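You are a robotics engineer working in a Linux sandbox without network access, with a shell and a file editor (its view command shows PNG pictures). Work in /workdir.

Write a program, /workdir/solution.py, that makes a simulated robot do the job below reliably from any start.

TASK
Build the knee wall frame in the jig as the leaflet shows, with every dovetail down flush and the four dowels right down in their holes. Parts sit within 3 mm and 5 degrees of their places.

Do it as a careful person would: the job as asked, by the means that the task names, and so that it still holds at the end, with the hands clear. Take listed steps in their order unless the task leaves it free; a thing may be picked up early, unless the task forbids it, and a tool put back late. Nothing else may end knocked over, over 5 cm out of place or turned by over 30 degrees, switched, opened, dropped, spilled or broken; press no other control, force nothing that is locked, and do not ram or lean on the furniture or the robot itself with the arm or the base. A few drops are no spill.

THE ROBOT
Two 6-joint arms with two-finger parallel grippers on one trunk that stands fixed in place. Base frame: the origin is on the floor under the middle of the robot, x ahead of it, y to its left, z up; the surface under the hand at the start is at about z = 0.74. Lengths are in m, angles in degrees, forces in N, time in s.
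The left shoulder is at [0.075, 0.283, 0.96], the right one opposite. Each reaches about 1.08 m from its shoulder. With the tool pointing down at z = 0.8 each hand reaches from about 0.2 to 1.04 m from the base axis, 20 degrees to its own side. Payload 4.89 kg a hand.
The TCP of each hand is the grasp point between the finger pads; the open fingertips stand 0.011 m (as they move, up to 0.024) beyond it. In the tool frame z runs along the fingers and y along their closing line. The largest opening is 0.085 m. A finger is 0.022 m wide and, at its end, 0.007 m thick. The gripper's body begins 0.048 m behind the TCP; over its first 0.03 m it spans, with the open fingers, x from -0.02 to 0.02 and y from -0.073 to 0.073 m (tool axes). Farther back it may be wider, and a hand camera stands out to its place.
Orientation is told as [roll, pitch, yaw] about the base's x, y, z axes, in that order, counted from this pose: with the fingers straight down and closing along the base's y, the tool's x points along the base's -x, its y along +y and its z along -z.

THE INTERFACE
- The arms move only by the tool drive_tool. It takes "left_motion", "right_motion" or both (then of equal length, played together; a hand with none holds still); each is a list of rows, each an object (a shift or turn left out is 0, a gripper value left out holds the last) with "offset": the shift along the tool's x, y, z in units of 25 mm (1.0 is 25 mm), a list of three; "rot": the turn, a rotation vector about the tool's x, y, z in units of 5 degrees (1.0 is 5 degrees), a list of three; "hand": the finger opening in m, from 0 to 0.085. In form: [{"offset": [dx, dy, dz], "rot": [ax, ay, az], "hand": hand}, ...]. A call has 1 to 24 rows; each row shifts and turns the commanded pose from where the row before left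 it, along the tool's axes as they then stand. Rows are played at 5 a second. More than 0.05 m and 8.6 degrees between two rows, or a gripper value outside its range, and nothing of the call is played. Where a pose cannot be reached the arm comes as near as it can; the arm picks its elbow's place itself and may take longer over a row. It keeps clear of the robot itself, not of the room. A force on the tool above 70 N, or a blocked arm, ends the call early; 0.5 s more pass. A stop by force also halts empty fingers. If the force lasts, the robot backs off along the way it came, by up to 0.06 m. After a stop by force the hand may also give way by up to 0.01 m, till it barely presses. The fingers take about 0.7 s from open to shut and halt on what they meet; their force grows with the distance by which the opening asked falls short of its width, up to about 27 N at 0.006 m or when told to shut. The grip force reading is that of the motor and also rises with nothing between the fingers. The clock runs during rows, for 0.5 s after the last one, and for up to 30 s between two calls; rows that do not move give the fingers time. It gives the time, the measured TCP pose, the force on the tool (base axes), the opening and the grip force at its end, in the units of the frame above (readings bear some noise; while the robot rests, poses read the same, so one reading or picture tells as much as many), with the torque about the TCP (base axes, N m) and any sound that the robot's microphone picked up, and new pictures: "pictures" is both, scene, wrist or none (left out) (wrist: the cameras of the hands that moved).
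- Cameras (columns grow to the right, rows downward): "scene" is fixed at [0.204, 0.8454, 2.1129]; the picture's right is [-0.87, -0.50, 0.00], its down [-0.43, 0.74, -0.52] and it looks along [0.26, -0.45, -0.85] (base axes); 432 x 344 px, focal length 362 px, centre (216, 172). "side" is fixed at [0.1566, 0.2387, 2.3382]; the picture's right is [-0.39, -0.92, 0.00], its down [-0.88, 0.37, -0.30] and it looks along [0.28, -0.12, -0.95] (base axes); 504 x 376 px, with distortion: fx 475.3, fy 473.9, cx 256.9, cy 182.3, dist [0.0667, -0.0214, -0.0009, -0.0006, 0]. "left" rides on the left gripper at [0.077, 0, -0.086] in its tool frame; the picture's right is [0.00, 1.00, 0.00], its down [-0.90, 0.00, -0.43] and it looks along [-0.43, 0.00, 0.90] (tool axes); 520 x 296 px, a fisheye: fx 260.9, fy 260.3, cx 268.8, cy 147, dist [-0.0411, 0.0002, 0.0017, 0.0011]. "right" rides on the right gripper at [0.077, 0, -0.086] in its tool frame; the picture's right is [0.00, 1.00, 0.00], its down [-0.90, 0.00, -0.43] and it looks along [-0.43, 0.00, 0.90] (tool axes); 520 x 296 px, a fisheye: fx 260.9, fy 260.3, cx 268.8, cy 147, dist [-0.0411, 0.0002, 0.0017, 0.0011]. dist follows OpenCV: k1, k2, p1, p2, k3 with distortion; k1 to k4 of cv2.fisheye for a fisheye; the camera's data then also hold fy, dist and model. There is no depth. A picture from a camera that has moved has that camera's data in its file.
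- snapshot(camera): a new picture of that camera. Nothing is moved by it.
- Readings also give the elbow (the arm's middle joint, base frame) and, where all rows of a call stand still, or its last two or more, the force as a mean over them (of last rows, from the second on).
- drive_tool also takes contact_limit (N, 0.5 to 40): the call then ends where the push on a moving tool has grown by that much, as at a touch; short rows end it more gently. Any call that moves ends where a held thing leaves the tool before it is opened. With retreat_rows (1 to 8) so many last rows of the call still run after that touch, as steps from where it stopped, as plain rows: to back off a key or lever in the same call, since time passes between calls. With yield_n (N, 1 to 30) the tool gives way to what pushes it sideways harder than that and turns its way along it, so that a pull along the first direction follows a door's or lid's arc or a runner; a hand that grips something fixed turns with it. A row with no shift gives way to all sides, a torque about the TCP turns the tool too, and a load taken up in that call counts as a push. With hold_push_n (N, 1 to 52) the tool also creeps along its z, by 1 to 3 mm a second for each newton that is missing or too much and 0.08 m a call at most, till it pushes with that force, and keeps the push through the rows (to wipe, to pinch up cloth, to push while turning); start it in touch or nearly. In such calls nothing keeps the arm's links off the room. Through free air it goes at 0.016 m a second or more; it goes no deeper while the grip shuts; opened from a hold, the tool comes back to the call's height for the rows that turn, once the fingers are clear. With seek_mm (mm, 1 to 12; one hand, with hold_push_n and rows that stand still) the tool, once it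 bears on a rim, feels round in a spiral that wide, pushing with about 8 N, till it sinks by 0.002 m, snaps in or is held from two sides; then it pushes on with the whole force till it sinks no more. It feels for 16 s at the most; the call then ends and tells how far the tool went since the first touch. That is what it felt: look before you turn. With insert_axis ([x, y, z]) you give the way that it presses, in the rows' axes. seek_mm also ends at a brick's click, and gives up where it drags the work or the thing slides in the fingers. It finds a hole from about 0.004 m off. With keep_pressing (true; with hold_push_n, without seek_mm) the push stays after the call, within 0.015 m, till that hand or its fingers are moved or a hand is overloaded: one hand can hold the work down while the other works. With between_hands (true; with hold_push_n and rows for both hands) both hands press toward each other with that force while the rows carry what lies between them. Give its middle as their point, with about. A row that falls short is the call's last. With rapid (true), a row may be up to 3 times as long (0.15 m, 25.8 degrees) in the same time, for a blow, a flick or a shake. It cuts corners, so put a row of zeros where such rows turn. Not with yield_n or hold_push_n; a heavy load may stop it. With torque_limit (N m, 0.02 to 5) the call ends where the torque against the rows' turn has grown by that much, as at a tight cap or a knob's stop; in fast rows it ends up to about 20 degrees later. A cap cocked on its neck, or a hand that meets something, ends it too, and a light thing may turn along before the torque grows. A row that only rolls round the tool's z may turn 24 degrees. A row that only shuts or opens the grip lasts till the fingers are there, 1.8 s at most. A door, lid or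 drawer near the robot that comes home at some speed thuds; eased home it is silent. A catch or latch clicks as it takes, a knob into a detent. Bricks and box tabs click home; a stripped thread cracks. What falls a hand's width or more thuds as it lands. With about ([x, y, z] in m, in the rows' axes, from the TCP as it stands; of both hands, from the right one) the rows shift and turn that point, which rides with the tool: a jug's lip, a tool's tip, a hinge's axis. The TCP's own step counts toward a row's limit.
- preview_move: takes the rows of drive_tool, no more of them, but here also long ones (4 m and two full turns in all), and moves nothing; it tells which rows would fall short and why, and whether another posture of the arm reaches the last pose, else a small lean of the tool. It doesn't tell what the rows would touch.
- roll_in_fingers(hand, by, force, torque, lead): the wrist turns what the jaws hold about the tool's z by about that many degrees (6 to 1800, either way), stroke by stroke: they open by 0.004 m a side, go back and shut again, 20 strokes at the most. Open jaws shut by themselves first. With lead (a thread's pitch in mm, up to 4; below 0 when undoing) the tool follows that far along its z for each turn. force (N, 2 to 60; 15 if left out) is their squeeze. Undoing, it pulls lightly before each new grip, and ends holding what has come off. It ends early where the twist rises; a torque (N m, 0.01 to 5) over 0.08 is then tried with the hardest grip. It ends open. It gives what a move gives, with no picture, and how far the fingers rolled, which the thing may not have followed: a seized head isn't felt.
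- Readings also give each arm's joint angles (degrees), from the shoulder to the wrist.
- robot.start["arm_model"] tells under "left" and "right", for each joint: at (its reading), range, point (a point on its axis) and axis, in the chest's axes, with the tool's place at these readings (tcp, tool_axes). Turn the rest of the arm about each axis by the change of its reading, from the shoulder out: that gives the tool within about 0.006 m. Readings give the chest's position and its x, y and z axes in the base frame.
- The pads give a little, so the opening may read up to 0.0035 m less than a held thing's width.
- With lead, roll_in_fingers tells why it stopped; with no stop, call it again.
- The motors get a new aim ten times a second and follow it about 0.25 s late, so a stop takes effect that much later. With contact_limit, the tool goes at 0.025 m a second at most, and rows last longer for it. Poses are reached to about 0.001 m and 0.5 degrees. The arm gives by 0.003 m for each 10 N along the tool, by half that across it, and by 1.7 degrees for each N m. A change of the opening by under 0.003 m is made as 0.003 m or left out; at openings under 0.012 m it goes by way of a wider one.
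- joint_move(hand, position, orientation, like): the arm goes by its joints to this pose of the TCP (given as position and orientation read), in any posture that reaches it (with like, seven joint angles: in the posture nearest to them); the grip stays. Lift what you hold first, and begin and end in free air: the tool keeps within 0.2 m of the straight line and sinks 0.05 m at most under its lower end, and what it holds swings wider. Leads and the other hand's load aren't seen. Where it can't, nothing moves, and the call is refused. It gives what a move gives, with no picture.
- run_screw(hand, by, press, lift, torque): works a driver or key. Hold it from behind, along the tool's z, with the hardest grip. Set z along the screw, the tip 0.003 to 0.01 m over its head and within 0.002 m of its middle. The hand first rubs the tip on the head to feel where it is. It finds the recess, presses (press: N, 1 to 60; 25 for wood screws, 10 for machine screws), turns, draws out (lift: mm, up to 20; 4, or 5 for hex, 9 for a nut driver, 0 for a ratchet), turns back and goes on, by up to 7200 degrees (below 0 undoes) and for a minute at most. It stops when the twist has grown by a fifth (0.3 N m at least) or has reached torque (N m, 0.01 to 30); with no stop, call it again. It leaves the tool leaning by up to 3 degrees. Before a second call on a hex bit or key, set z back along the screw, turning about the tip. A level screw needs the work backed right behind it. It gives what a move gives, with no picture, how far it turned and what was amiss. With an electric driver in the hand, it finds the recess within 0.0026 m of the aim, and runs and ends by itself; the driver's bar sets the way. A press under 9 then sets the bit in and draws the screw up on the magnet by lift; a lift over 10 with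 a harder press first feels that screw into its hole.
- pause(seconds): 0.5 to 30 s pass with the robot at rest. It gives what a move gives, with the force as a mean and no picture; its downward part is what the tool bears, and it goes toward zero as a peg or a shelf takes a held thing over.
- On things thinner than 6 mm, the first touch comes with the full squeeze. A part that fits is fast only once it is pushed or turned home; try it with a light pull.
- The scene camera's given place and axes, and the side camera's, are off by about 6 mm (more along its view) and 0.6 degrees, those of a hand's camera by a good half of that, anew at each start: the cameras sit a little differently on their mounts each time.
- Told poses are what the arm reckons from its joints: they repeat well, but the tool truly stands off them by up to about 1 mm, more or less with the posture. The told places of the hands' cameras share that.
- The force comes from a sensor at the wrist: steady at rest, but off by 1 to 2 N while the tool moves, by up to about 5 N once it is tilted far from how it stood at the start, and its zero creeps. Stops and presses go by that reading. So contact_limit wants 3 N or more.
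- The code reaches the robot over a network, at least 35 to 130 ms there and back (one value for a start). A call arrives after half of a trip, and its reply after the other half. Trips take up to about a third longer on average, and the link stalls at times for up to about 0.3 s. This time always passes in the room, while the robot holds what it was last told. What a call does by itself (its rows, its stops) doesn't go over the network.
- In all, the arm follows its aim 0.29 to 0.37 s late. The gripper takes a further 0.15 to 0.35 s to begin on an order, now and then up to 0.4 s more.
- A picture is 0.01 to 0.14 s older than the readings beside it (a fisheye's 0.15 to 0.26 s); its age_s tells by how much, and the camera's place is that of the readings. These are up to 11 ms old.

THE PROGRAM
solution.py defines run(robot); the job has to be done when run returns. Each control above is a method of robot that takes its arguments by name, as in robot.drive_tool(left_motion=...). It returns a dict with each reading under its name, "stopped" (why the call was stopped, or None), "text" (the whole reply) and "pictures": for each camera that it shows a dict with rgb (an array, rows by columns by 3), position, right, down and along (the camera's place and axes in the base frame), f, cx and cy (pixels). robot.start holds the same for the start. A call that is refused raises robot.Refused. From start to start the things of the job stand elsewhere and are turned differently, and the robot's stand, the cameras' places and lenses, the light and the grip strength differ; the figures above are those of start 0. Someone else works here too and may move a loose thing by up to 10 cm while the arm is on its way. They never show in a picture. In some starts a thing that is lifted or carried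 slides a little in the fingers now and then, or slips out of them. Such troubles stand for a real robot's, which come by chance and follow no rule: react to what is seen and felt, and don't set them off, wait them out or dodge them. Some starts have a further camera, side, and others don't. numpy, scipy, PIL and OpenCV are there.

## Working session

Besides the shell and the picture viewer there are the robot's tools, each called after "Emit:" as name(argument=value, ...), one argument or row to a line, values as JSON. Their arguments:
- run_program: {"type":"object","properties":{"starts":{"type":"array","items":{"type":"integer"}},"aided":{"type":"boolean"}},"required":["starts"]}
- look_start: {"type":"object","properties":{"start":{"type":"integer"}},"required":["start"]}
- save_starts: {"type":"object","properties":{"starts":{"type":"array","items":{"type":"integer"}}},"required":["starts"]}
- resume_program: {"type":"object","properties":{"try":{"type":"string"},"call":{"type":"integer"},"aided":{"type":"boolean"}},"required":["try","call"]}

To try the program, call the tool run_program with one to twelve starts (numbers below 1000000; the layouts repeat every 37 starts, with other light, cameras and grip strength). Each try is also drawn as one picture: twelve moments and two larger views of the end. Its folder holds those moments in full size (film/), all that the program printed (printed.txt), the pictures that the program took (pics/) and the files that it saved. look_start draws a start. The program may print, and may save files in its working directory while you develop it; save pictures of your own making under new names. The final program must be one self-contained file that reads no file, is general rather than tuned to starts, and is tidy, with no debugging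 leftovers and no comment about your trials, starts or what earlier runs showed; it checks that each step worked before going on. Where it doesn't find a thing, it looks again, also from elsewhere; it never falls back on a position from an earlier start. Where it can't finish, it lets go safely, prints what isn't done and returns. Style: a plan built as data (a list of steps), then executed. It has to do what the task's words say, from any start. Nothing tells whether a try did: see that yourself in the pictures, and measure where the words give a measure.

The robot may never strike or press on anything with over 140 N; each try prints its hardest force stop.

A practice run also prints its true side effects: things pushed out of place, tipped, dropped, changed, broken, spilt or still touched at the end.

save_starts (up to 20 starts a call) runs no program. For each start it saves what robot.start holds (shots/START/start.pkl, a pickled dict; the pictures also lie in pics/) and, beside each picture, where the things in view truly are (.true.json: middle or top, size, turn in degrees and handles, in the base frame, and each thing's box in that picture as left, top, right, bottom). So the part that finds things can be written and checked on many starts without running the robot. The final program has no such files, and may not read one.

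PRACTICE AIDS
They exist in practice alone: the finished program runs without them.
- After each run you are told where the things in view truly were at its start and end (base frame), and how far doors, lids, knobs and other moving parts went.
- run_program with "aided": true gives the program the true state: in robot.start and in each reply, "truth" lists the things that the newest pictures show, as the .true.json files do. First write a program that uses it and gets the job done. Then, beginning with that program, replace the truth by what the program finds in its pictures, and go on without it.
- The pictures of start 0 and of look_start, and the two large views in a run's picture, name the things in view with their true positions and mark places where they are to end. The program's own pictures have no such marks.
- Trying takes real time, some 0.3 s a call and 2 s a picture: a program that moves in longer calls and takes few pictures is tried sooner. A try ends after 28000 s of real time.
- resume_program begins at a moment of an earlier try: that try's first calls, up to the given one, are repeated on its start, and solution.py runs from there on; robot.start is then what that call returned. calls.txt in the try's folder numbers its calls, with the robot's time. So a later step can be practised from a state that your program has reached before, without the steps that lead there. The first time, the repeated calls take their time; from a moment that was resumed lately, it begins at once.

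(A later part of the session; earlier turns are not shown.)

```bash
cd /workdir; cat src/a_geo.py
```

```text
"""Builds the dovetailed knee wall frame in its jig and sets its four dowels.

Everything is found and measured with the two hand cameras, by fitting the known shapes of the
things to the edges in the pictures. Poses are 4 x 4 matrices, lengths are in m and angles in
degrees. A thing's origin is the middle of its top, with x along it and z up.
"""
from collections import Counter
from copy import copy
from dataclasses import dataclass, replace
from functools import cache, cached_property
from itertools import combinations, islice, product

import cv2
import numpy as np
from scipy import ndimage
from scipy.spatial.transform import Rotation

TABLE = 0.74
WIDTH, HEIGHT, TAIL = 0.038, 0.063, 0.0145
BOARD = TABLE + 0.012
FRAME_TOP = BOARD + HEIGHT
DOWEL_RADIUS, DOWEL_LENGTH, DOWEL_CHAMFER = 0.006, 0.065, 0.002
HOLE_RADIUS, HOLE_DEPTH = 0.0064, 0.040
RACKED_DOWEL_TOP = TABLE + 0.070
WIDE_OPEN = 0.085
TRAVEL_HEIGHT = TABLE + 0.19
HAND_LENGTH, FULL_STRETCH, LOWEST_WRIST, NEAREST_WRIST = 0.249, 0.93, TABLE + 0.12, 0.28
LOOK_BACK = 0.14
ROLL_ANGLE, MOST_TIP = 64, 30
ATTEMPTS, SEARCHES = 10, 2


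# ---------------------------------------------------------------- poses

def pose(x=0.0, y=0.0, z=0.0, roll=0.0, pitch=0.0, yaw=0.0):
    return compose(Rotation.from_euler("xyz", [roll, pitch, yaw], degrees=True).as_matrix(), (x, y, z))


def compose(rotation, position):
    matrix = np.eye(4)
    matrix[:3, :3], matrix[:3, 3] = rotation, position
    return matrix


def twisted(twist):
    """The pose for a shift (three values) and a rotation vector in degrees (three more)."""
    return compose(cv2.Rodrigues(np.radians(twist[3:]))[0], twist[:3])


def twist_between(start, end):
    step = inverse(start) @ end
    return np.r_[step[:3, 3], Rotation.from_matrix(step[:3, :3]).as_rotvec(degrees=True)]


def inverse(matrix):
    return compose(matrix[:3, :3].T, -matrix[:3, :3].T @ matrix[:3, 3])


def apply(matrix, points):
    return np.asarray(points) @ matrix[:3, :3].T + matrix[:3, 3]


def raised(matrix, rise):
    return pose(z=rise) @ matrix


def unit(vectors):
    return vectors / (np.linalg.norm(vectors, axis=-1, keepdims=True) + 1e-12)


def ramp(values, low, high):
    return np.clip((values - low) / (high - low), 0, 1)


def wrap(angle):
    return (angle + 180) % 360 - 180


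def heading(matrix):
    return np.degrees(np.arctan2(matrix[1, 0], matrix[0, 0]))


FINGERS_DOWN = pose(pitch=180)


# ---------------------------------------------------------------- room for the hand

def box(low, high, frame=np.eye(4)):
    """A box as the pose of its middle and its half sizes."""
    return frame @ pose(*np.add(low, high) / 2), np.subtract(high, low) / 2


def box_points(low, high, spacing):
    counts = np.ceil(np.subtract(high, low) / spacing).astype(int) + 1
    return np.array(list(product(*map(np.linspace, low, high, counts))))


def fingertip_reach(opening):
    """How far the fingertips stand beyond the TCP."""
    return 0.024 - 0.0572 * (0.995 - np.sqrt(1 - (opening / 0.1144 - 0.1) ** 2))


FINGER_SECTIONS = [(0, 0.007, 0.011), (0.006, 0.0125, 0.012), (0.009, 0.014, 0.012), (0.018, 0.014, 0.012),
                   (0.028, 0.014, 0.012), (0.037, 0.014, 0.012), (0.041, 0.0195, 0.013), (0.047, 0.031, 0.014),
                   (0.055, 0.037, 0.017), (0.063, 0.043, 0.018), (0.072, 0.05, 0.018), (0.088, 0.064, 0.018)]
PALM_POINTS = np.vstack([box_points((-0.018, -0.04, -0.078), (0.018, 0.04, -0.048), 0.02),
                         box_points((-0.04, -0.04, -0.25), (0.04, 0.04, -0.08), 0.04),
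                         box_points((0.045, -0.03, -0.12), (0.1, 0.03, -0.07), 0.03)])


@cache
def hand_points(*openings):
    """Points all over the hand and its camera, in the tool's frame, with the fingers at these openings."""
    fingers = [(k * half_width, side * min(opening / 2 + share * thickness, 0.073), fingertip_reach(opening) - back)
               for opening, (back, thickness, half_width), k, side, share
               in product(openings, FINGER_SECTIONS, (-1, 0, 1), (1, -1), (0, 0.5, 1))]
    return np.vstack([fingers, PALM_POINTS])


def hidden_by(boxes, eye, points):
    """Which of the points cannot be seen from the eye."""
    ends = np.vstack([eye, points + 0.004 * unit(eye - points)])
    hidden = np.zeros(len(points), bool)
    for middle, half in boxes:
        local = apply(inverse(middle), ends)
        low, high = ((side * half - local[0]) / (local[1:] - local[0] + 1e-12) for side in (1, -1))
        enters, leaves = np.minimum(low, high).max(axis=1), np.maximum(low, high).min(axis=1)
        hidden |= np.maximum(enters, 0) < np.minimum(leaves, 1)
    return hidden


class Obstacles:
    """The boxes that some things fill, widened by a berth."""

    def __init__(self, things, berth=0.0):
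        self.boxes = [(thing.pose @ middle, half + (berth, berth, 0))
                      for thing in things for middle, half in thing.shape.boxes]
        self.frames, self.halves = map(np.array, zip(*((inverse(middle), half) for middle, half in self.boxes)))

    def distances(self, points):
        """How far each point is from the nearest box; below zero inside one."""
        local = self.frames[:, :3, :3] @ points.T + self.frames[:, :3, 3:]
        return (np.abs(local) - self.halves[..., None]).max(axis=1).min(axis=0)

    def room(self, tool, points):
        """The least gap between points that ride with the tool and the boxes or the table."""
        points = apply(tool, points)
        return min(self.distances(points).min(), points[:, 2].min() - TABLE)


# ---------------------------------------------------------------- shapes

@dataclass
class Edges:
    """Points on a thing's edges as one camera sees them, in the thing's own frame."""
    points: np.ndarray
    along: np.ndarray
    outward: np.ndarray
    weight: np.ndarray
    crosswise: np.ndarray


@dataclass(eq=False)
class Hold:
    """A way to take a thing: the tool's pose in the thing's frame, and the carried shape's in the tool's.

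    The fingers come with the opening and shut to the span; the margin is the room that they need.
    """
    cost: float
    tool: np.ndarray
    opening: float
    span: float
    margin: float
    carried: object = None
    grip: np.ndarray = None

    def __post_init__(self):
        if self.grip is None:
            self.grip = inverse(self.tool)


def trace(corners, spacing=0.003):
    """Points and directions along a closed outline that runs anticlockwise round the material."""
    points, along = [], []
    for start, end in zip(corners, np.roll(corners, -1, axis=0)):
        length = np.linalg.norm(end - start)
        count = max(1, int((length - 0.003) / spacing))
        margin = min(0.0015 / length, 0.4)
        share = margin + (np.arange(count) + 0.5) / count * (1 - 2 * margin)
        points.append(start + share[:, None] * (end - start))
        along.append(np.tile((end - start) / length, (count, 1)))
    points, along = (np.pad(np.vstack(rows), ((0, 0), (0, 1))) for rows in (points, along))
    return points, along, np.cross(along, [0, 0, 1])


class Bar:
    """A timber as it lies, known by the outline of its upper face."""
    colour, contrast, push, sink = (1, 0, 0), 0.10, 11, 0.004

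    def __init__(self, name, body, length, width, height, outline):
        self.name, self.body, self.length, self.width, self.height = name, body, length, width, height
        self.boxes = [box((-length / 2, -width / 2, -height), (length / 2, width / 2, 0))]
        self.points, self.along, self.outward = trace(np.array(outline))
        self.crosswise = np.abs(self.points[:, 1]) < width / 2 - 1e-4
        self.end_holds = self.holds_at((body / 2 - 0.012, 0.012 - body / 2), (0, 20, -20), (0,))
        beside = [pose(end * (length / 2 + 0.017), 0, fingertip_reach(0) + 0.016 - height, yaw=flip) @ FINGERS_DOWN
                  for end, flip in product((1, -1), (0, 180))]
        self.pushes = [Hold(400, tool, 0, 0, 0.002) for tool in beside]
        self.face = body, width

    def edges(self, eye):
        """Where a side shows beyond the outline the edge is weaker and counts less."""
        sight = eye - self.points
        side_angle = self.height * np.sum(sight * self.outward, axis=1) / np.sum(sight ** 2, axis=1)
        weight = np.select([side_angle < 0.003, side_angle < 0.014], [1.0, 0.05], 0.4)
        return Edges(self.points, self.along, self.outward, weight, self.crosswise)

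    def poses_under(self, face):
        """The poses that it may have if its upper face is seen roughly at this pose."""
        return [face @ pose(shift) for shift in np.arange(-1, 1, 0.02) * self.body / 5]

    def holds_at(self, shifts, tilts=range(-20, 51, 10), rolls=(0, 10, -10, 18, -18)):
        """Leaning the hand gains reach. Narrow or shallow holds are for where other things are close."""
        styles = [(0, 0.012, 0.011, 0.003), (25, 0.012, 0.005, 0.001), (40, 0, 0.005, 0.0005), (120, 0, 0.005, -0.004)]
        holds = []
        for (cost, depth, play, margin), shift, tilt, roll in product(styles, shifts, tilts, rolls):
            if abs(shift) < self.body / 2 - 0.01 and not (roll and (cost or shift != shifts[0])):
                tool = pose(shift, 0, -depth * np.cos(np.radians(tilt)) ** 2, pitch=tilt) @ FINGERS_DOWN
                cost += abs(tilt) + 6 * abs(roll) + 1000 * min(abs(shift), 0.05)
                holds += [Hold(cost, turned @ pose(roll=roll), self.width + play, self.width, margin, grip=inverse(turned))
                          for turned in (tool, pose(yaw=180) @ tool)]
        return holds


class Timber(Bar):
    """An upright member of the frame; sockets are given as (place along it, side)."""

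    def __init__(self, name, body, sockets=(), tails=True):
        self.kind, self.sockets, self.tails = self, sockets, tails
        outline = np.vstack([self._half(body / 2, 1), -self._half(body / 2, -1)])
        super().__init__(name, body, body + 2 * TAIL * tails, WIDTH, HEIGHT, outline)
        self.symmetries = (0,) if sockets else (0, 180)
        self.holds = self.holds_at((0, 0.012, -0.012, 0.025, -0.025, 0.045, -0.045))
        self.solid, self.on_side = Solid(self, outline), Toppled(self, HEIGHT, WIDTH)
        self.guises = [self, self.on_side, Toppled(self, WIDTH, HEIGHT)] + [self.solid] * (body < 0.1)

    def _half(self, end, side):
        face, floor = WIDTH / 2, WIDTH / 2 - 0.0153
        corners = [(end, face)]
        for x in sorted((x * side for x, s in self.sockets if s == side), reverse=True):
            corners += [(x + 0.0087, face), (x + 0.0127, floor), (x - 0.0127, floor), (x - 0.0087, face)]
        corners.append((-end, face))
        if self.tails:
            corners += [(-end, 0.008), (-end - TAIL, 0.012), (-end - TAIL, -0.012), (-end, -0.008)]
        return np.array(corners)


class Solid(Bar):
    """A timber known by all its edges: as it is seen in the hand, or when it stands on its end."""

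    def __init__(self, timber, outline):
        super().__init__(timber.name, timber.body, timber.length, WIDTH, HEIGHT, outline)
        self.kind, self.holds, self.face = timber, timber.holds, (HEIGHT, WIDTH)
        end, tip, side, (x, y, z) = timber.body / 2, timber.length / 2, WIDTH / 2, np.eye(3)
        knee, foot = (end, side, -0.045), (end - 0.0025 * timber.tails, side, -HEIGHT)
        corner, flank = (tip, 0.0103, -0.037), unit(y - 0.27 * x)
        quarter = [((end, side, 0), knee, x, y), (knee, foot, x, y), (foot, foot * (x + z), x, -z), (foot, foot * (y + z), y, -z)]
        if timber.tails:
            quarter += [((tip, 0.012, 0), corner, x, flank), (corner, corner * (x + z), x, -z),
                        (corner, (end, 0.0065, -0.04), flank, -z)]
        rows = [(point, along, z, outward) for point, along, outward in zip(self.points, self.along, self.outward)]
        for edge, mirror in product(quarter, product((1, -1), (1, -1), (1,))):
            start, stop, *normals = np.array(edge) * mirror
            count = int(np.linalg.norm(stop - start) / 0.004)
            rows += [(start + (k + 0.5) / count * (stop - start), unit(stop - start), *normals) for k in range(count)]
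        self.points, self.along, *self.normals = np.array(rows).transpose(1, 0, 2)
        self.cores = [box(np.add(foot, (0, -0.001, 0.001)) * (-1, -1, 1), (foot[0], side - 0.001, -0.001)),
                      box((0.001 - tip, -0.008, -0.036), (tip - 0.001, 0.008, -0.001))]

    def edges(self, eye):
        """An edge counts most where just one of its two faces shows."""
        first, second = (np.sum(unit(eye - self.points) * normal, axis=1) for normal in self.normals)
        lesser, (_, y, z) = np.minimum(first, second), self.points.T
        weight = np.select([lesser < 0.01, lesser < 0.06], [1.0, 0.05], 0.4) * np.where(z < 0, 0.5, 1)
        outward = np.where((first < second)[:, None], *self.normals)
        shown = (np.maximum(first, second) > 0.1) & ~hidden_by(self.cores, eye, self.points)
        return Edges(self.points, self.along, outward, weight * shown, np.abs(y) < WIDTH / 2 - 1e-4)

    def poses_under(self, face):
        return [face @ pose(shift, pitch=-90) @ pose(-end, 0, HEIGHT / 2)
                for shift, end in product(np.arange(-0.02, 0.02, 0.001), (self.body / 2, self.length / 2))]


class Toppled(Bar):
    """A timber that lies upside down, or on its side with its top toward +y."""
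    symmetries = (0,)

    def __init__(self, timber, width, height):
        self.kind, end, face = timber, timber.body / 2, width / 2
        foot = end - 0.0025 * timber.tails
        if width > height and timber.tails:
            half = [(foot, -face), (end, 0.018 - face), (end, face - 0.04), (end + TAIL, face - 0.037), (end + TAIL, face)]
        else:
            half = [(foot, -face), (foot, face)]
        super().__init__(timber.name, timber.body, timber.length, width, height, half + [(-x, y) for x, y in half[::-1]])
        self.points[np.abs(self.points[:, 0]) > end + 1e-4, 2] = -0.008
        shifts = (0.024, -0.024, 0.045, -0.045) if timber.sockets else (0, 0.012, -0.012, 0.025, -0.025)
        self.holds = self.holds_at(shifts)
        tips = [pose(shifts[0] * side, 0, fingertip_reach(width) - 0.011, yaw=flip) @ FINGERS_DOWN
                for side, flip in product((1, -1), (0, 180))]
        self.fingertip_holds = [Hold(0, tool, width + 0.008, width, 0.001) for tool in tips]


class Jig:
    """The board with its twelve chamfered stops and the rack; the origin is the middle of the frame's top."""
    colour, contrast = (1, 0, -1), 0.15
    stops = [(a * x, b * y, wide, long) for a in (1, -1) for b in (1, -1) for x, y, wide, long in
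             [(0.2106, 0.160, 0.02, 0.06), (0.1514, 0.161, 0.02, 0.036), (0.181, 0.2507, 0.032, 0.02)]]
    profile = np.array([(0.0, -0.063), (0.0, -0.049), (0.0035, -0.041)])

    def __init__(self):
        square = np.array([(1, 1), (-1, 1), (-1, -1), (1, -1)]) / 2
        self.outlines = [square * (wide, long) + (x, y) for x, y, wide, long in self.stops]
        self.points, self.along, self.outward = map(np.vstack, zip(*map(trace, self.outlines)))
        self.boxes = [box((*outline[2], -0.075), (*outline[0], -0.041)) for outline in self.outlines]
        self.boxes += [box((-0.229, -0.27, -0.1), (0.229, 0.27, -0.063)),
                       box((0.25, -0.22, -0.1), (0.29, -0.04, -0.05)), box((0.259, -0.242, -0.1), (0.281, -0.018, -0.071))]

    def edges(self, eye):
        rings = np.array([self.points - inset * self.outward + (0, 0, z) for inset, z in self.profile])
        sight = rings - eye
        outermost = np.argmax(np.sum(sight * self.outward, axis=2) / -sight[..., 2], axis=0)
        points = rings[outermost, np.arange(len(outermost))]
        return Edges(points, self.along, self.outward, np.where(outermost, 1.0, 0.1), self.along[:, 0] != 0)


class Dowel:
    """A standing dowel, known by its silhouette down to the depth to which it is exposed."""
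    name, colour, contrast, push, sink = "dowel", (1, -1.15, 0), 0.05, 9, 0.004
    length = width = 2 * DOWEL_RADIUS
    body, height = length, DOWEL_LENGTH
    symmetries = range(0, 360, 20)
    boxes = [box((-DOWEL_RADIUS, -DOWEL_RADIUS, -DOWEL_LENGTH), (DOWEL_RADIUS, DOWEL_RADIUS, 0))]

    def __init__(self, exposed, kind=None):
        self.exposed, self.kind = exposed, kind or self
        self.holds = [self._hold(tilt, turn) for tilt, turn in product(range(-20, 51, 10), self.symmetries)]

    def _hold(self, tilt, turn):
        """So shallow that the fingertips clear the frame when the dowel is right down."""
        depth = 0.0225 - 0.010 * np.cos(np.radians(tilt)) - 0.011 * abs(np.sin(np.radians(tilt)))
        tool = pose(z=-depth, pitch=tilt) @ FINGERS_DOWN @ pose(z=-0.014)
        return Hold(abs(tilt), pose(yaw=turn) @ tool, 0.028, self.width, 0.001, self.kind, inverse(tool))

    def edges(self, eye):
        toward, off_axis = np.arctan2(eye[1], eye[0]), np.hypot(eye[0], eye[1])
        graze, heights = np.arccos(DOWEL_RADIUS / max(off_axis, DOWEL_RADIUS)), -np.arange(0.004, self.exposed - 0.003, 0.002)
        rows = [(toward + side * graze, DOWEL_RADIUS, z, 0) for side, z in product((1, -1), heights)]
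        for end, z in [(1, 0)] + [(-1, -DOWEL_LENGTH)] * (self.exposed >= DOWEL_LENGTH):
            beyond = end * (eye[2] - z)
            inset = DOWEL_CHAMFER * (abs(beyond) < off_axis)
            rows += [(toward + np.pi * (beyond > 0) + arc, DOWEL_RADIUS - inset, z - end * (DOWEL_CHAMFER - inset), end)
                     for arc in np.linspace(-1, 1, 9)]
        angle, radius, z, end = np.array(rows).T
        x, y, at_end = np.cos(angle), np.sin(angle), end != 0
        along = np.where(at_end[:, None], np.c_[-y, x, 0 * x], [0, 0, 1])
        return Edges(np.c_[radius * x, radius * y, z], along, unit(np.c_[x, y, end]), np.where(at_end, 1, 0.3), at_end)


class LyingDowel:
    """A dowel on its side.

    Taken near an end with the hand at a slant, it can be stood up in the air. Any other hold only
    serves to lay it somewhere else, and where there is room for none it is pushed along by its end.
    """
    name, colour, contrast, push, sink = Dowel.name, Dowel.colour, Dowel.contrast, 5, -0.002
    length, width, height = DOWEL_LENGTH, 2 * DOWEL_RADIUS, 2 * DOWEL_RADIUS
    boxes = [box((-length / 2, -DOWEL_RADIUS, -height), (length / 2, DOWEL_RADIUS, 0))]
    standing = pose(length / 2, 0, -DOWEL_RADIUS, pitch=90)
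    plays = [(0, 0.016), (30, 0.007)]
    rolls_and_skews = [(0, 0), (20, 0), (-20, 0)] + [(0, side * skew) for skew in (25, 45, 60) for side in (1, -1)]

    def __init__(self, kind):
        self.kind, self.end_holds = kind, []
        self.slanted_holds, self.holds, self.pushes = map(list, (self._slanted_holds(), self._holds(), self._pushes()))

    def _slanted_holds(self):
        for turn, flip, (cost, play), slant in product((0, 180), (0, 180), self.plays, (55, 45, 35)):
            corner = apply(pose(pitch=slant), (0.011, 0, 0))
            tool = pose(*(0.0095, 0, -0.005) + np.abs(corner)) @ self._tool(pose(pitch=slant), 0, 0, self.width, flip)
            yield Hold(cost + abs(slant - 50), pose(yaw=turn) @ tool, self.width + play, self.width, 0.0005,
                       self.kind, inverse(tool) @ self.standing)

    def _holds(self):
        """By its sides or by its ends. Pads that come askew square the dowel up as they shut."""
        bites = [(0, 0.011), (0, 0.005), (0.004, 0.0035), (0.008, 0.0035)]
        for turn, flip, (cost, play), lean, (aside, bite) in product((0, 180), (0, 180), self.plays, range(0, 61, 15), bites):
            cost += lean / 2 + 2000 * (aside + 0.011 - bite)
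            for side in (1, -1):
                tool = self._tool(pose(pitch=lean, yaw=turn + 90), side * aside, bite, self.length, flip)
                yield Hold(cost + 20, tool, self.length + play, self.length, 0.0005)
            square = self._tool(pose(pitch=lean), aside, bite, self.width, flip)
            for x, (roll, skew) in product((0, 0.012, -0.012, 0.024, -0.024), self.rolls_and_skews):
                if not skew or abs(x) < 0.02:
                    tool = pose(x, 0, -DOWEL_RADIUS, roll, 0, skew) @ raised(square, DOWEL_RADIUS)
                    passage = (self.width + 0.022 * abs(np.sin(np.radians(skew)))) / np.cos(np.radians(skew))
                    yield Hold(cost + abs(roll) + abs(skew) + 800 * abs(x), pose(yaw=turn) @ tool, passage + play, self.width,
                               0.0005, grip=inverse(pose(yaw=turn) @ pose(x) @ square if skew else pose(yaw=turn) @ tool))

    def _pushes(self):
        """With the shut fingers or, in a narrow gap, with one of the open ones."""
        leans = [(0, 0), (0, 20), (0, -15)] + [(side * roll, 0) for roll in (6, 12, 25) for side in (1, -1)]
        for turn, y, (roll, pitch) in product((0, 180), (0, 0.0025, -0.0025, 0.005, -0.005), leans):
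            frame = pose(yaw=turn) @ pose(self.length / 2 + 0.016, y, 0, roll, pitch)
            for (opening, finger), bite, yaw in product([(0, 0), (WIDE_OPEN, 0.047), (WIDE_OPEN, -0.047)],
                                                        (0.005, 0.001), range(0, 360, 90)):
                tool = self._tool(frame, 0, bite, opening, yaw) @ pose(y=finger)
                yield Hold(2000 * (abs(y) - bite) + 200 * opening + abs(roll + pitch) / 2, tool, opening, 0, 0.0005)

    @staticmethod
    def _tool(frame, aside, bite, span, yaw):
        """The tool for a frame on the axis, with the pads' middles aside of it and their tips beyond it by the bite."""
        return pose(z=-DOWEL_RADIUS) @ frame @ FINGERS_DOWN @ pose(aside, 0, bite - fingertip_reach(span), yaw=yaw)

    def edges(self, eye):
        edges, turn = self.kind.edges(apply(inverse(self.standing), eye)), self.standing[:3, :3].T
        return Edges(apply(self.standing, edges.points), edges.along @ turn, edges.outward @ turn,
                     edges.weight, edges.crosswise)


class Hole:
    """The mouth of a dowel hole."""
    colour, contrast = (-1, 0, 0), 0.15

    def edges(self, eye):
        angle = np.linspace(0, 2 * np.pi, 24, endpoint=False)
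        radial = np.c_[np.cos(angle), np.sin(angle), 0 * angle]
        return Edges(radial * HOLE_RADIUS, np.cross([0, 0, 1], radial), radial, np.ones(24), np.arange(24) % 2 > 0)


class Leaflet:
    """The front of the leaflet, an A3 tent card; the origin is the middle of its lower edge."""
    colour, contrast = (0, 0, 1), 0.08
    half_width, slope = 0.21, np.array([0.097, 0, 0.28])
    boxes = [box((-0.005, -0.215, -0.1), (0.2, 0.215, 0.3), pose(pitch=19.1))]

    def edges(self, eye):
        runs = [((0, -self.half_width, 0.005), (0, 2 * self.half_width, 0), (-1, 0, 0))]
        runs += [((0, side * self.half_width, 0), 0.7 * self.slope, (0, side, 0)) for side in (1, -1)]
        share = np.linspace(0.05, 0.95, 20)
        points = np.vstack([start + np.outer(share, run) for start, run, _ in runs])
        along, outward = (np.repeat([run[k] for run in runs], len(share), axis=0) for k in (1, 2))
        return Edges(points, unit(along), outward, np.ones(len(points)), outward[:, 1] != 0)


PLATE = Timber("wall plate", 0.480, [(x, 1) for x in (-0.221, -0.101, 0, 0.101, 0.221)], tails=False)
END_STUD = Timber("end stud", 0.323, [(0, 1)])
JAMB_STUD = Timber("jamb stud", 0.323, [(0, 1), (-0.088, -1), (0.088, -1)])
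HATCH_RAIL = Timber("hatch rail", 0.163, [(0, 1)])
NOGGING = Timber("nogging", 0.081)
JACK_STUD = Timber("jack stud", 0.054)
DOWEL = Dowel(DOWEL_LENGTH)
RACKED_DOWEL, SET_DOWEL = Dowel(0.038, DOWEL), Dowel(DOWEL_LENGTH - HOLE_DEPTH, DOWEL)
LYING_DOWEL, JIG, HOLE, LEAFLET = LyingDowel(DOWEL), Jig(), Hole(), Leaflet()

ON_THE_TABLE = (0.02, 0.02, 1e-5, 0.01, 0.01, 10)
ANY_WAY = (0.004, 0.004, 0.002, 2, 1, 3)
NEARLY_KNOWN = (0.001, 0.001, 0.001, 0.5, 0.5, 0.5)


@dataclass(eq=False)
class Thing:
    """A shape at a pose. Slack is how far a fit may move it, as a twist in its own frame."""
    shape: object
    pose: np.ndarray
    slack: tuple = ON_THE_TABLE
    support: tuple = (0.0, 0.0)


def bulk(shape, inset=0.0):
    """Points all through a part, in its own frame."""
    middle, half = shape.boxes[0]
    return apply(middle, box_points(inset - half, half - inset, 0.03))


def level_under(thing, tolerance=0.004):
    """The height of the table or of the board if the thing lies flat on it, else None."""
    corners = footprint(thing)[:, 2] - thing.shape.height
    gap, level = min((np.abs(corners - level).max(), level) for level in (TABLE, BOARD))
    return level if gap < tolerance else None


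def footprint(thing, margin=0.0):
    square = np.array([(1, 1, 0), (-1, 1, 0), (-1, -1, 0), (1, -1, 0)])
    return apply(thing.pose, square * (thing.shape.length / 2 + margin, thing.shape.width / 2 + margin, 0))


# ---------------------------------------------------------------- the plan

@dataclass(eq=False)
class Step:
    """One part to set, with its place relative to the middle of the frame's top."""
    shape: object
    x: float
    y: float
    yaw: float = 0.0

    def __str__(self):
        return f"{self.shape.name} at ({self.x:+.3f}, {self.y:+.3f}) in the jig"


def build_plan():
    """The leaflet's order. A timber's sockets (the jamb's single one) face its own +y."""
    return [
        Step(PLATE, 0.181, 0, 90), Step(PLATE, -0.181, 0, -90),
        Step(END_STUD, 0, -0.221, 0), Step(END_STUD, 0, 0.221, 180),
        Step(JAMB_STUD, 0, -0.101, 180), Step(JAMB_STUD, 0, 0.101, 0),
        Step(NOGGING, 0, -0.161, 90), Step(NOGGING, 0, 0.161, 90),
        Step(HATCH_RAIL, 0.088, 0, -90), Step(HATCH_RAIL, -0.088, 0, 90),
        Step(JACK_STUD, 0.1345, 0, 0), Step(JACK_STUD, -0.1345, 0, 0),
        Step(DOWEL, -0.189, -0.161), Step(DOWEL, 0.189, -0.161),
        Step(DOWEL, 0.189, 0.161), Step(DOWEL, -0.189, 0.161),
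    ]
```

```bash
cd /workdir; sed -n 1,420p src/d_job.py
```

```text
# ---------------------------------------------------------------- planning

@dataclass(eq=False)
class Route:
    """How to bring a part to a place. The seat is the carried shape's pose there."""
    cost: float
    arm: Arm
    part: Thing
    hold: Hold
    seat: np.ndarray = None
    grip: np.ndarray = None
    bias: np.ndarray = None
    setbacks: int = 0

    @property
    def shape(self):
        return self.hold.carried or self.part.shape

    @property
    def grasp(self):
        return self.part.pose @ self.hold.tool

    @property
    def held(self):
        """Where the part is now."""
        return self.arm.tool @ self.grip

    @property
    def tip(self):
        """How the part has turned in the fingers, as a rotation vector."""
        return twist_between(self.hold.grip, self.grip)[3:]

    def tool_for(self, matrix):
        return matrix @ inverse(self.grip)


def awkwardness(tool):
    """Least when the hand's camera is on the robot's side."""
    return abs(wrap(heading(tool) + 180)) / 40


class Bench:
    """What is known to be on the table, and the ways to move it."""

    def __init__(self, arms):
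        self.arms, self.jig, self.leaflet, self.bounds = arms, None, None, None
        self.loose, self.placed, self.tried = [], [], Counter()

    def things(self, without=None):
        return [self.jig, self.leaflet] + self.placed + [part for part in self.loose if part is not without]

    def seat(self, step):
        rise = DOWEL_LENGTH - HOLE_DEPTH if step.shape is DOWEL else 0
        return self.jig.pose @ pose(step.x, step.y, rise, yaw=step.yaw)

    def lift(self, route, matrix):
        """How far the part has to rise from this pose to pass over all the others."""
        tops = [footprint(other)[:, 2].max() for other in self.loose if other is not route.part]
        clearance = 0.04 if route.shape.kind is DOWEL else 0.022
        return max(tops + [FRAME_TOP]) + clearance - apply(matrix, bulk(route.shape))[:, 2].min()

    def clears_leaflet(self, tool, points):
        return not self.leaflet or Obstacles([self.leaflet]).distances(apply(tool, points)).min() > 0.008

    def has_room(self, tool, hold, obstacles):
        """Whether the hand can come to this pose along its fingers and shut there."""
        points = hand_points(hold.opening, hold.span or hold.opening)
        return (all(obstacles.room(backed_off(tool, back), points) > hold.margin for back in (0, 0.02, 0.05))
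                and self.clears_leaflet(tool, points))

    @staticmethod
    def lifted(arm, grasp, lift):
        """Straight above the grasp, or as little nearer to the robot as its reach demands."""
        inward = unit((arm.pivots[0] - grasp[:3, 3]) * (1, 1, 0))
        goals = [pose(*inward * nearer) @ raised(grasp, lift) for nearer in (0, 0.015, 0.03)]
        return next((goal for goal in goals if arm.reaches(goal)), goals[-1])

    def takes(self, part, holds):
        """Yields the ways in which an arm can take the part up, the plainest first."""
        obstacles, routes = Obstacles(self.things(without=part)), []
        for arm, hold in product(self.arms, holds):
            grasp = part.pose @ hold.tool
            stretch = arm.stretch(grasp)
            if stretch < FULL_STRETCH:
                routes.append(Route(hold.cost + self.tried[arm, hold] + 20 * stretch + awkwardness(grasp), arm, part, hold))
        for route in sorted(routes, key=lambda route: route.cost):
            arm, grasp = route.arm, route.grasp
            if self.has_room(grasp, route.hold, obstacles) and arm.reaches(grasp, backed_off(grasp, LOOK_BACK)):
                lift = self.lift(route, grasp @ route.hold.grip)
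                if arm.reaches(raised(grasp, 0.02), self.lifted(arm, grasp, lift)):
                    yield route

    def ending_at(self, route, seats):
        """The route with the handiest of these seats that its arm can set the part in, or None."""
        obstacles, tool_in_part = Obstacles(self.things(without=route.part)), inverse(route.hold.grip)
        for seat in sorted(seats, key=lambda seat: awkwardness(seat @ tool_in_part)):
            tool = seat @ tool_in_part
            above = raised(tool, self.lift(route, seat))
            if (self.has_room(tool, route.hold, obstacles) and self.can_pass(route.arm, above)
                    and route.arm.reaches(tool, backed_off(tool, LOOK_BACK))):
                haul = np.linalg.norm(seat[:2, 3] - route.part.pose[:2, 3])
                swing = abs(wrap(heading(tool) - heading(route.grasp)))
                return Route(route.cost + 20 * haul + swing / 30, route.arm, route.part, route.hold, seat)
        return None

    def way_round(self, route, start):
        """Poses for a dowel that lead round the frame, since it could not be got out of the cells.

        The last is just outside the frame, next to the seat.
        """
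        def side(point):
            return 0 if point[0] > 0 and abs(point[1]) < 0.27 else np.sign(point[1])

        above = inverse(self.jig.pose) @ raised(route.seat, self.lift(route, route.seat))
        start, end = apply(inverse(self.jig.pose), start), above[:3, 3]
        places = [(0.25, 0.29 * side(point)) for point in (start, end) if side(point) and side(start) != side(end)]
        places.append((end[0], side(end) * max(abs(end[1]), 0.29)) if side(end) else (max(end[0], 0.25), end[1]))
        return [self.jig.pose @ compose(above[:3, :3], (x, y, end[2])) for x, y in places]

    def can_pass(self, arm, tool):
        return self.clears_leaflet(tool, hand_points(DOWEL.width)) and arm.reaches(tool)

    def route(self, part, step):
        """The best way to set this part, or None."""
        holds = part.shape.holds
        if part.shape is LYING_DOWEL:
            holds = part.shape.slanted_holds if level_under(part) else []
        seats = [self.seat(step) @ pose(yaw=turn) for turn in step.shape.symmetries]
        routes = filter(None, (self.ending_at(route, seats) for route in islice(self.takes(part, holds), 150)))
        first = None
        for route in routes:
            first = first or route
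            way = self.way_round(route, part.pose[:3, 3]) if step.shape is DOWEL else []
            if all(self.can_pass(route.arm, matrix @ inverse(route.hold.grip)) for matrix in way):
                return route
        return first and replace(first, cost=first.cost + 50)

    def on_table(self, points):
        return np.all((points[:, :2] > self.bounds[0]) & (points[:, :2] < self.bounds[1]))

    def has_floor(self, part):
        """Whether the part lies flat, with free floor beside it to roll it over on and take it again."""
        shape, level = part.shape, level_under(part)
        if level is None:
            return False
        near = -shape.width / 2 - (shape.height if isinstance(shape, Toppled) else 0)
        floor = box_points((-shape.length / 2, near, -shape.height), (shape.length / 2, shape.width / 2, -shape.height), 0.015)
        around, under = apply(part.pose, floor), apply(part.pose, floor * (0.6, 1, 1))
        if not self.on_table(around):
            return False
        if level == BOARD and Obstacles([self.jig]).distances(under - (0, 0, 0.006)).max() > 0:
            return False
        return Obstacles(self.things(without=part), 0.024).distances(around + (0, 0, 0.006)).min() > 0

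    def rolling(self, part):
        """A way to roll a toppled timber over where it lies, or None."""
        if not (isinstance(part.shape, Toppled) and self.has_floor(part)):
            return None
        obstacles = Obstacles(self.things(without=part), 0.008)
        for route in self.takes(part, part.shape.fingertip_holds):
            tools = rolled(route.grasp, part)[::4]
            tools += [backed_off(tools[-1], 0.07), raised(backed_off(tools[-1], 0.07), 0.1)]
            points = hand_points(part.shape.width)
            if all(obstacles.room(tool, points) > 0.0005 for tool in tools) and route.arm.reaches(*tools):
                return route
        return None

    def supposing(self, part, matrix):
        """The bench and the part as they would be with the part at another pose."""
        bench, moved = copy(self), replace(part, pose=matrix)
        bench.loose = [moved if other is part else other for other in self.loose]
        return bench, moved

    def free_places(self, part, wish):
        """Yields the bench and the part as they would be with the part at a free place, the nearest first."""
        places = box_points((0.4, self.bounds[0][1]), (0.8, self.bounds[1][1]), 0.025)
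        places = sorted(places, key=lambda place: np.linalg.norm(place - wish[:2, 3]))
        levels = (TABLE, BOARD) if isinstance(part.shape, Toppled) else (TABLE,)
        for (x, y), level, yaw in product(places, levels, range(0, 360, 15)):
            bench, moved = self.supposing(part, pose(x, y, level + part.shape.height, yaw=yaw))
            if bench.has_floor(moved):
                yield bench, moved

    def way_aside(self, part, step, hemmed=None):
        """A route to a free place, at which the part can be set upright or be taken to its seat."""
        toppled, takes = isinstance(part.shape, Toppled), list(islice(self.takes(part, part.shape.holds), 12))
        for bench, moved in self.free_places(part, part.pose) if takes else []:
            if hemmed and gap_between(moved, hemmed) < 0.08:
                continue
            route = next(filter(None, (self.ending_at(take, [moved.pose]) for take in takes)), None)
            if route and (bench.rolling(moved) if toppled else bench.route(moved, step)):
                return route
        return None

    def in_the_way(self, part):
        """The fewest loose timbers that have to go for the part to be taken."""
        bench = copy(self)
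        neighbours = [other for other in self.loose if other is not part and other.shape.kind is not DOWEL]
        neighbours = [other for other in neighbours if gap_between(part, other) < 0.08]
        for count in range(3):
            for group in combinations(neighbours, count):
                bench.loose = [other for other in self.loose if other not in group]
                if any(bench.takes(part, part.shape.holds)):
                    return group
        return ()

    def resting_place(self, route):
        """A free place for the held part, with as much of its tipping undone as the hand can manage."""
        hold, as_held = route.hold, replace(route, hold=replace(route.hold, grip=route.grip))
        for share in (0, 0.3, 0.6, 1):
            for _, moved in islice(self.free_places(route.part, route.held), 400):
                seat = moved.pose @ hold.tool @ hold.grip @ twisted(np.r_[0, 0, 0, share * route.tip])
                seat = raised(seat, level_under(moved) - apply(seat, bulk(route.shape))[:, 2].min())
                if self.ending_at(as_held, [seat]):
                    return seat
        raise Setback(f"there is no place to set the {route.shape.name} down")

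    def way_out(self, part):
        """A route on which a hemmed-in part is dragged or pushed to where there is room to take it."""
        def is_clear(route, move):
            stages = [part.pose @ twisted(np.multiply(move, share / 8)) for share in range(8, 0, -1)]
            points, tools = np.vstack([apply(stage, body) for stage in stages]), np.array(stages) @ route.hold.tool
            return (self.on_table(points) and obstacles.distances(points).min() > 0
                    and all(self.has_room(tool, route.hold, obstacles) for tool in tools) and route.arm.reaches(tools[0]))

        @cache
        def frees(move, holds):
            bench, moved = self.supposing(part, part.pose @ twisted(np.array(move)))
            return any(bench.takes(moved, holds))

        shape, obstacles, body = part.shape, Obstacles(self.things(without=part)), bulk(part.shape, 0.004)
        roomy = tuple(hold for hold in shape.holds if hold.cost < 60)
        routes = [route for holds in (shape.end_holds, shape.pushes) for route in islice(self.takes(part, holds), 16)]
        pushes = [route for route in routes if not route.hold.span]
        for holds, route in [*product([roomy], routes), *product([tuple(shape.end_holds)], pushes)]:
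            for move in slides(part, route.hold):
                if is_clear(route, move) and frees(move, holds):
                    return replace(route, seat=part.pose @ twisted(np.array(move)))
        return None


def gap_between(part, other):
    return Obstacles([other]).distances(apply(part.pose, bulk(part.shape))).min()


def slides(part, hold):
    """Moves of a part as twists in its own frame: about lengthwise, a timber's with the end at the hand swung aside."""
    end, length = np.sign(hold.tool[0, 3]), part.shape.length
    if part.shape is LYING_DOWEL:
        ways = product((0, 0.03, 0.06, 0.12, 0.25, 0.45), (0.025, 0.05, 0.08, 0.12, 0.16, 0.2, 0.25), (1, -1))
        return [(-end * push, side * drift * push, 0, 0, 0, 0) for drift, push, side in ways]
    if hold.span:
        ways = [(pull, side * swing) for pull in (0, 0.04, 0.08, 0.16) for swing in (0.03, 0.055, 0) for side in (1, -1)]
    else:
        ways = [(-push, side * 0.35 * push) for push in (0.04, 0.07, 0.11) for side in (1, -1, 0)]
    return [(end * pull, end * swing / 2, 0, 0, 0, np.degrees(swing / length)) for pull, swing in ways if pull or swing]


def rolled(tool, part):
    """The tool's poses as it rolls the part over its lower edge on the -y side."""
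    edge = part.pose @ pose(0, -part.shape.width / 2, -part.shape.height)
    return [edge @ pose(roll=angle) @ inverse(edge) @ tool for angle in np.linspace(0, ROLL_ANGLE, 13)]


def centred(grip):
    """The pads centre a held thing and square it up; it keeps its shift along them and its tilt."""
    across = grip[:3, np.abs(grip[1, :3]).argmax()]
    turn = np.degrees(np.cross(across, (0, np.sign(across[1]), 0)))
    return compose(twisted(np.r_[0, 0, 0, turn])[:3, :3] @ grip[:3, :3], grip[:3, 3] * (1, 0, 1))


def is_seated(shape, matrix, seat):
    """Neither end can lie below its place, so a tilt counts only as far as the middle stands proud."""
    ends = np.array([(k * shape.length / 2, 0, 0) for k in (1, -1)])
    error = apply(matrix, ends) - apply(seat, ends)
    return np.abs(error[:, :2]).max() < 0.004 and min(np.abs(error[:, 2]).max(), abs(error[:, 2].sum())) < 0.003


# ---------------------------------------------------------------- the job

class Builder:
    def __init__(self, robot, plan):
        reply = dict(robot.start)
        self.arms = [Arm(robot, name, reply) for name in ("right", "left")]
        self.bench, self.todo, self.carrying = Bench(self.arms), list(plan), None
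        self.leads, self.searches = [], 0

    # Getting about

    def travel(self, arm, goal, opening=None):
        """Goes straight to the goal, or by way of places nearer to the robot if the leaflet or the reach demands."""
        points, route = hand_points(WIDE_OPEN), self.carrying
        if route and route.arm is arm:
            points = np.vstack([points, apply(route.grip, bulk(route.shape))])
        else:
            arm.rise()
        for limit in (2, 0.85, 0.78, 0.7, 0.62, 0.54):
            goals = [pose(x=limit - tool[0, 3]) @ tool for tool in (arm.tool, goal) if tool[0, 3] > limit] + [goal]
            path = arm.path(goals, 0.04)[1:-1]
            if all(self.bench.clears_leaflet(tool, points) for tool in path) and arm.reaches(*path):
                break
        arm.move(*goals, stride=0.03 if route else 0.04, opening=opening)

    def park(self, arm):
        goal = pose(0.35, 0.62 * arm.side, 1.1) @ FINGERS_DOWN
        if np.linalg.norm(arm.tool[:3, 3] - goal[:3, 3]) > 0.03:
            self.travel(arm, goal)

    def use(self, arm):
        for other in self.arms:
            if other is not arm:
                self.park(other)
        return arm

    def arm_for(self, site):
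        return self.arms[int(site[1] > 0)]

    def look_from(self, arm, tool):
        self.travel(self.use(arm), tool, WIDE_OPEN)
        return arm.look()

    # Finding things

    def sweep(self, arm):
        """Pictures of the jig and of the arm's own side of the table."""
        side, middle = arm.side, 0.05 + 0.45 * arm.side
        stations = [(0.55, 0.05 + 0.1 * side, 1.24, 0, 20), (0.72, middle - 0.16 * side, 1.2, 0, 0),
                    (0.72, middle + 0.1 * side, 1.2, 0, 5), (0.65, middle - 0.05 * side, 1.15, 0, 20),
                    (0.45, middle + 0.18 * side, 1.22, 0, 15), (0.42, middle - 0.1 * side, 1.22, 0, 20),
                    (0.62, middle - 0.05 * side, 1.15, 90 * side, 15)]
        views = [self.look_from(arm, camera_at(*station)) for station in stations]
        arm.camera.grey = table_grey(views)
        return views

    def study_jig(self, arm):
        """Close pictures of the stops from opposite sides, which show up the camera's mounting error."""
        views = []
        for x, yaws in ((-0.181, (90, -90)), (0.181, (-90, 90))):
            x, y, _ = apply(self.bench.jig.pose, (x, 0.19 * arm.side, 0))
            views += [self.look_from(arm, camera_at(x, y - 0.077 * np.sign(yaw), 1.0, yaw, 5)) for yaw in yaws]
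        return views

    def survey(self):
        bench, views = self.bench, []
        bench.jig = None
        for arm in self.arms:
            views += self.sweep(arm)
            bench.jig = bench.jig or find_jig(views)
            if bench.jig:
                views += self.study_jig(arm)
        if not bench.jig:
            raise Setback("the jig is not to be seen")
        fit(views, [bench.jig], (12, 8, 8, 6, 4, 3, 2), calibrate=True)
        grid = Grid((0.72, 0.03), (0.5, 0.87))
        timbers = find_timbers(views, grid, [step.shape for step in self.todo if step.shape is not DOWEL], [])
        fit(views, [bench.jig] + timbers, (4, 3, 2, 2, 2), calibrate=True)
        if min(bench.jig.support) < 0.6:
            raise Setback("the jig does not look as it should")
        bench.loose = timbers + find_racked_dowels(views, grid, timbers)
        bench.leaflet = find_leaflet(views, bench.jig)
        covered = np.vstack([apply(bench.jig.pose, JIG.points)] + [footprint(part) for part in bench.loose])
        bench.bounds = covered[:, :2].min(axis=0), covered[:, :2].max(axis=0)

    def missing(self):
        return Counter(step.shape for step in self.todo) - Counter(part.shape.kind for part in self.bench.loose)

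    def missing_timbers(self):
        return [shape for shape in self.missing().elements() if shape is not DOWEL]

    def stations(self, arm, site, height, yaws):
        """Tool poses round a spot from which the camera looks at it."""
        for yaw in yaws:
            tools = (pose(site[0] - nearer, site[1], height, yaw=yaw) @ pose(-0.04) @ FINGERS_DOWN
                     for nearer in np.arange(0, 0.3, 0.04))
            yield from islice((tool for tool in tools if arm.reaches(tool)
                               and self.bench.clears_leaflet(tool, hand_points(WIDE_OPEN))), 1)

    def inspect(self, site):
        """Looks at a spot from all round for what is missing; returns spots that need a closer look."""
        bench, arm = self.bench, self.arm_for(site)
        turn = 25 * self.searches
        height = 0.96 if set(self.missing()) == {DOWEL} else 1.02
        views = [self.look_from(arm, tool) for tool in self.stations(arm, site, height, range(turn - 150, 151, 50))]
        if len(views) < 2:
            return []
        for part in [part for part in bench.loose if np.linalg.norm(part.pose[:2, 3] - site[:2]) < 0.35]:
            if not self.still_there(views, part):
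                bench.loose.remove(part)
        grid, unknown = Grid(site[:2], (0.3, 0.3)), []
        if self.missing_timbers():
            bench.loose += find_timbers(views, grid, self.missing_timbers(), bench.loose + bench.placed)
        if self.missing_timbers():
            strays, unknown = find_strays(views, grid, self.missing_timbers(), bench.things())
            bench.loose += [levelled(views, stray) for stray in strays]
        if self.missing()[DOWEL]:
            bench.loose += find_racked_dowels(views, grid, bench.loose + bench.placed)
        if self.missing()[DOWEL]:
            dowels = find_fallen_dowels(views, Grid(site[:2], (0.27, 0.27), 0.003), bench.things())
            bench.loose += dowels[:self.missing()[DOWEL]]
        return [spot for spot in unknown if np.linalg.norm((spot - site)[:2]) > 0.06]

    def still_there(self, views, part):
        """Brings the part's pose up to date, unless it is gone. Its edges are weaker among other wood."""
        seen = Thing(part.shape, part.pose, ON_THE_TABLE if abs(part.pose[2, 2]) > 0.999 else NEARLY_KNOWN)
        views = open_views(views, seen, Obstacles(self.bench.things(without=part)))
        if not views:
            return True
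        fit(views, [seen], (8, 6, 4, 3, 2, 2))
        needed = (0.65, 0.65) if level_under(part) == TABLE and part.shape.kind is not DOWEL else (0.45, 0.3)
        if np.any(seen.support < np.array(needed)):
            return False
        part.pose = seen.pose
        return True

    def track_down(self, step):
        """Follows up where things went astray, then the rest of the table if the step's part is missing."""
        leads, self.leads = self.leads, []
        last = leads[-1] if leads else self.bench.jig.pose[:3, 3]
```

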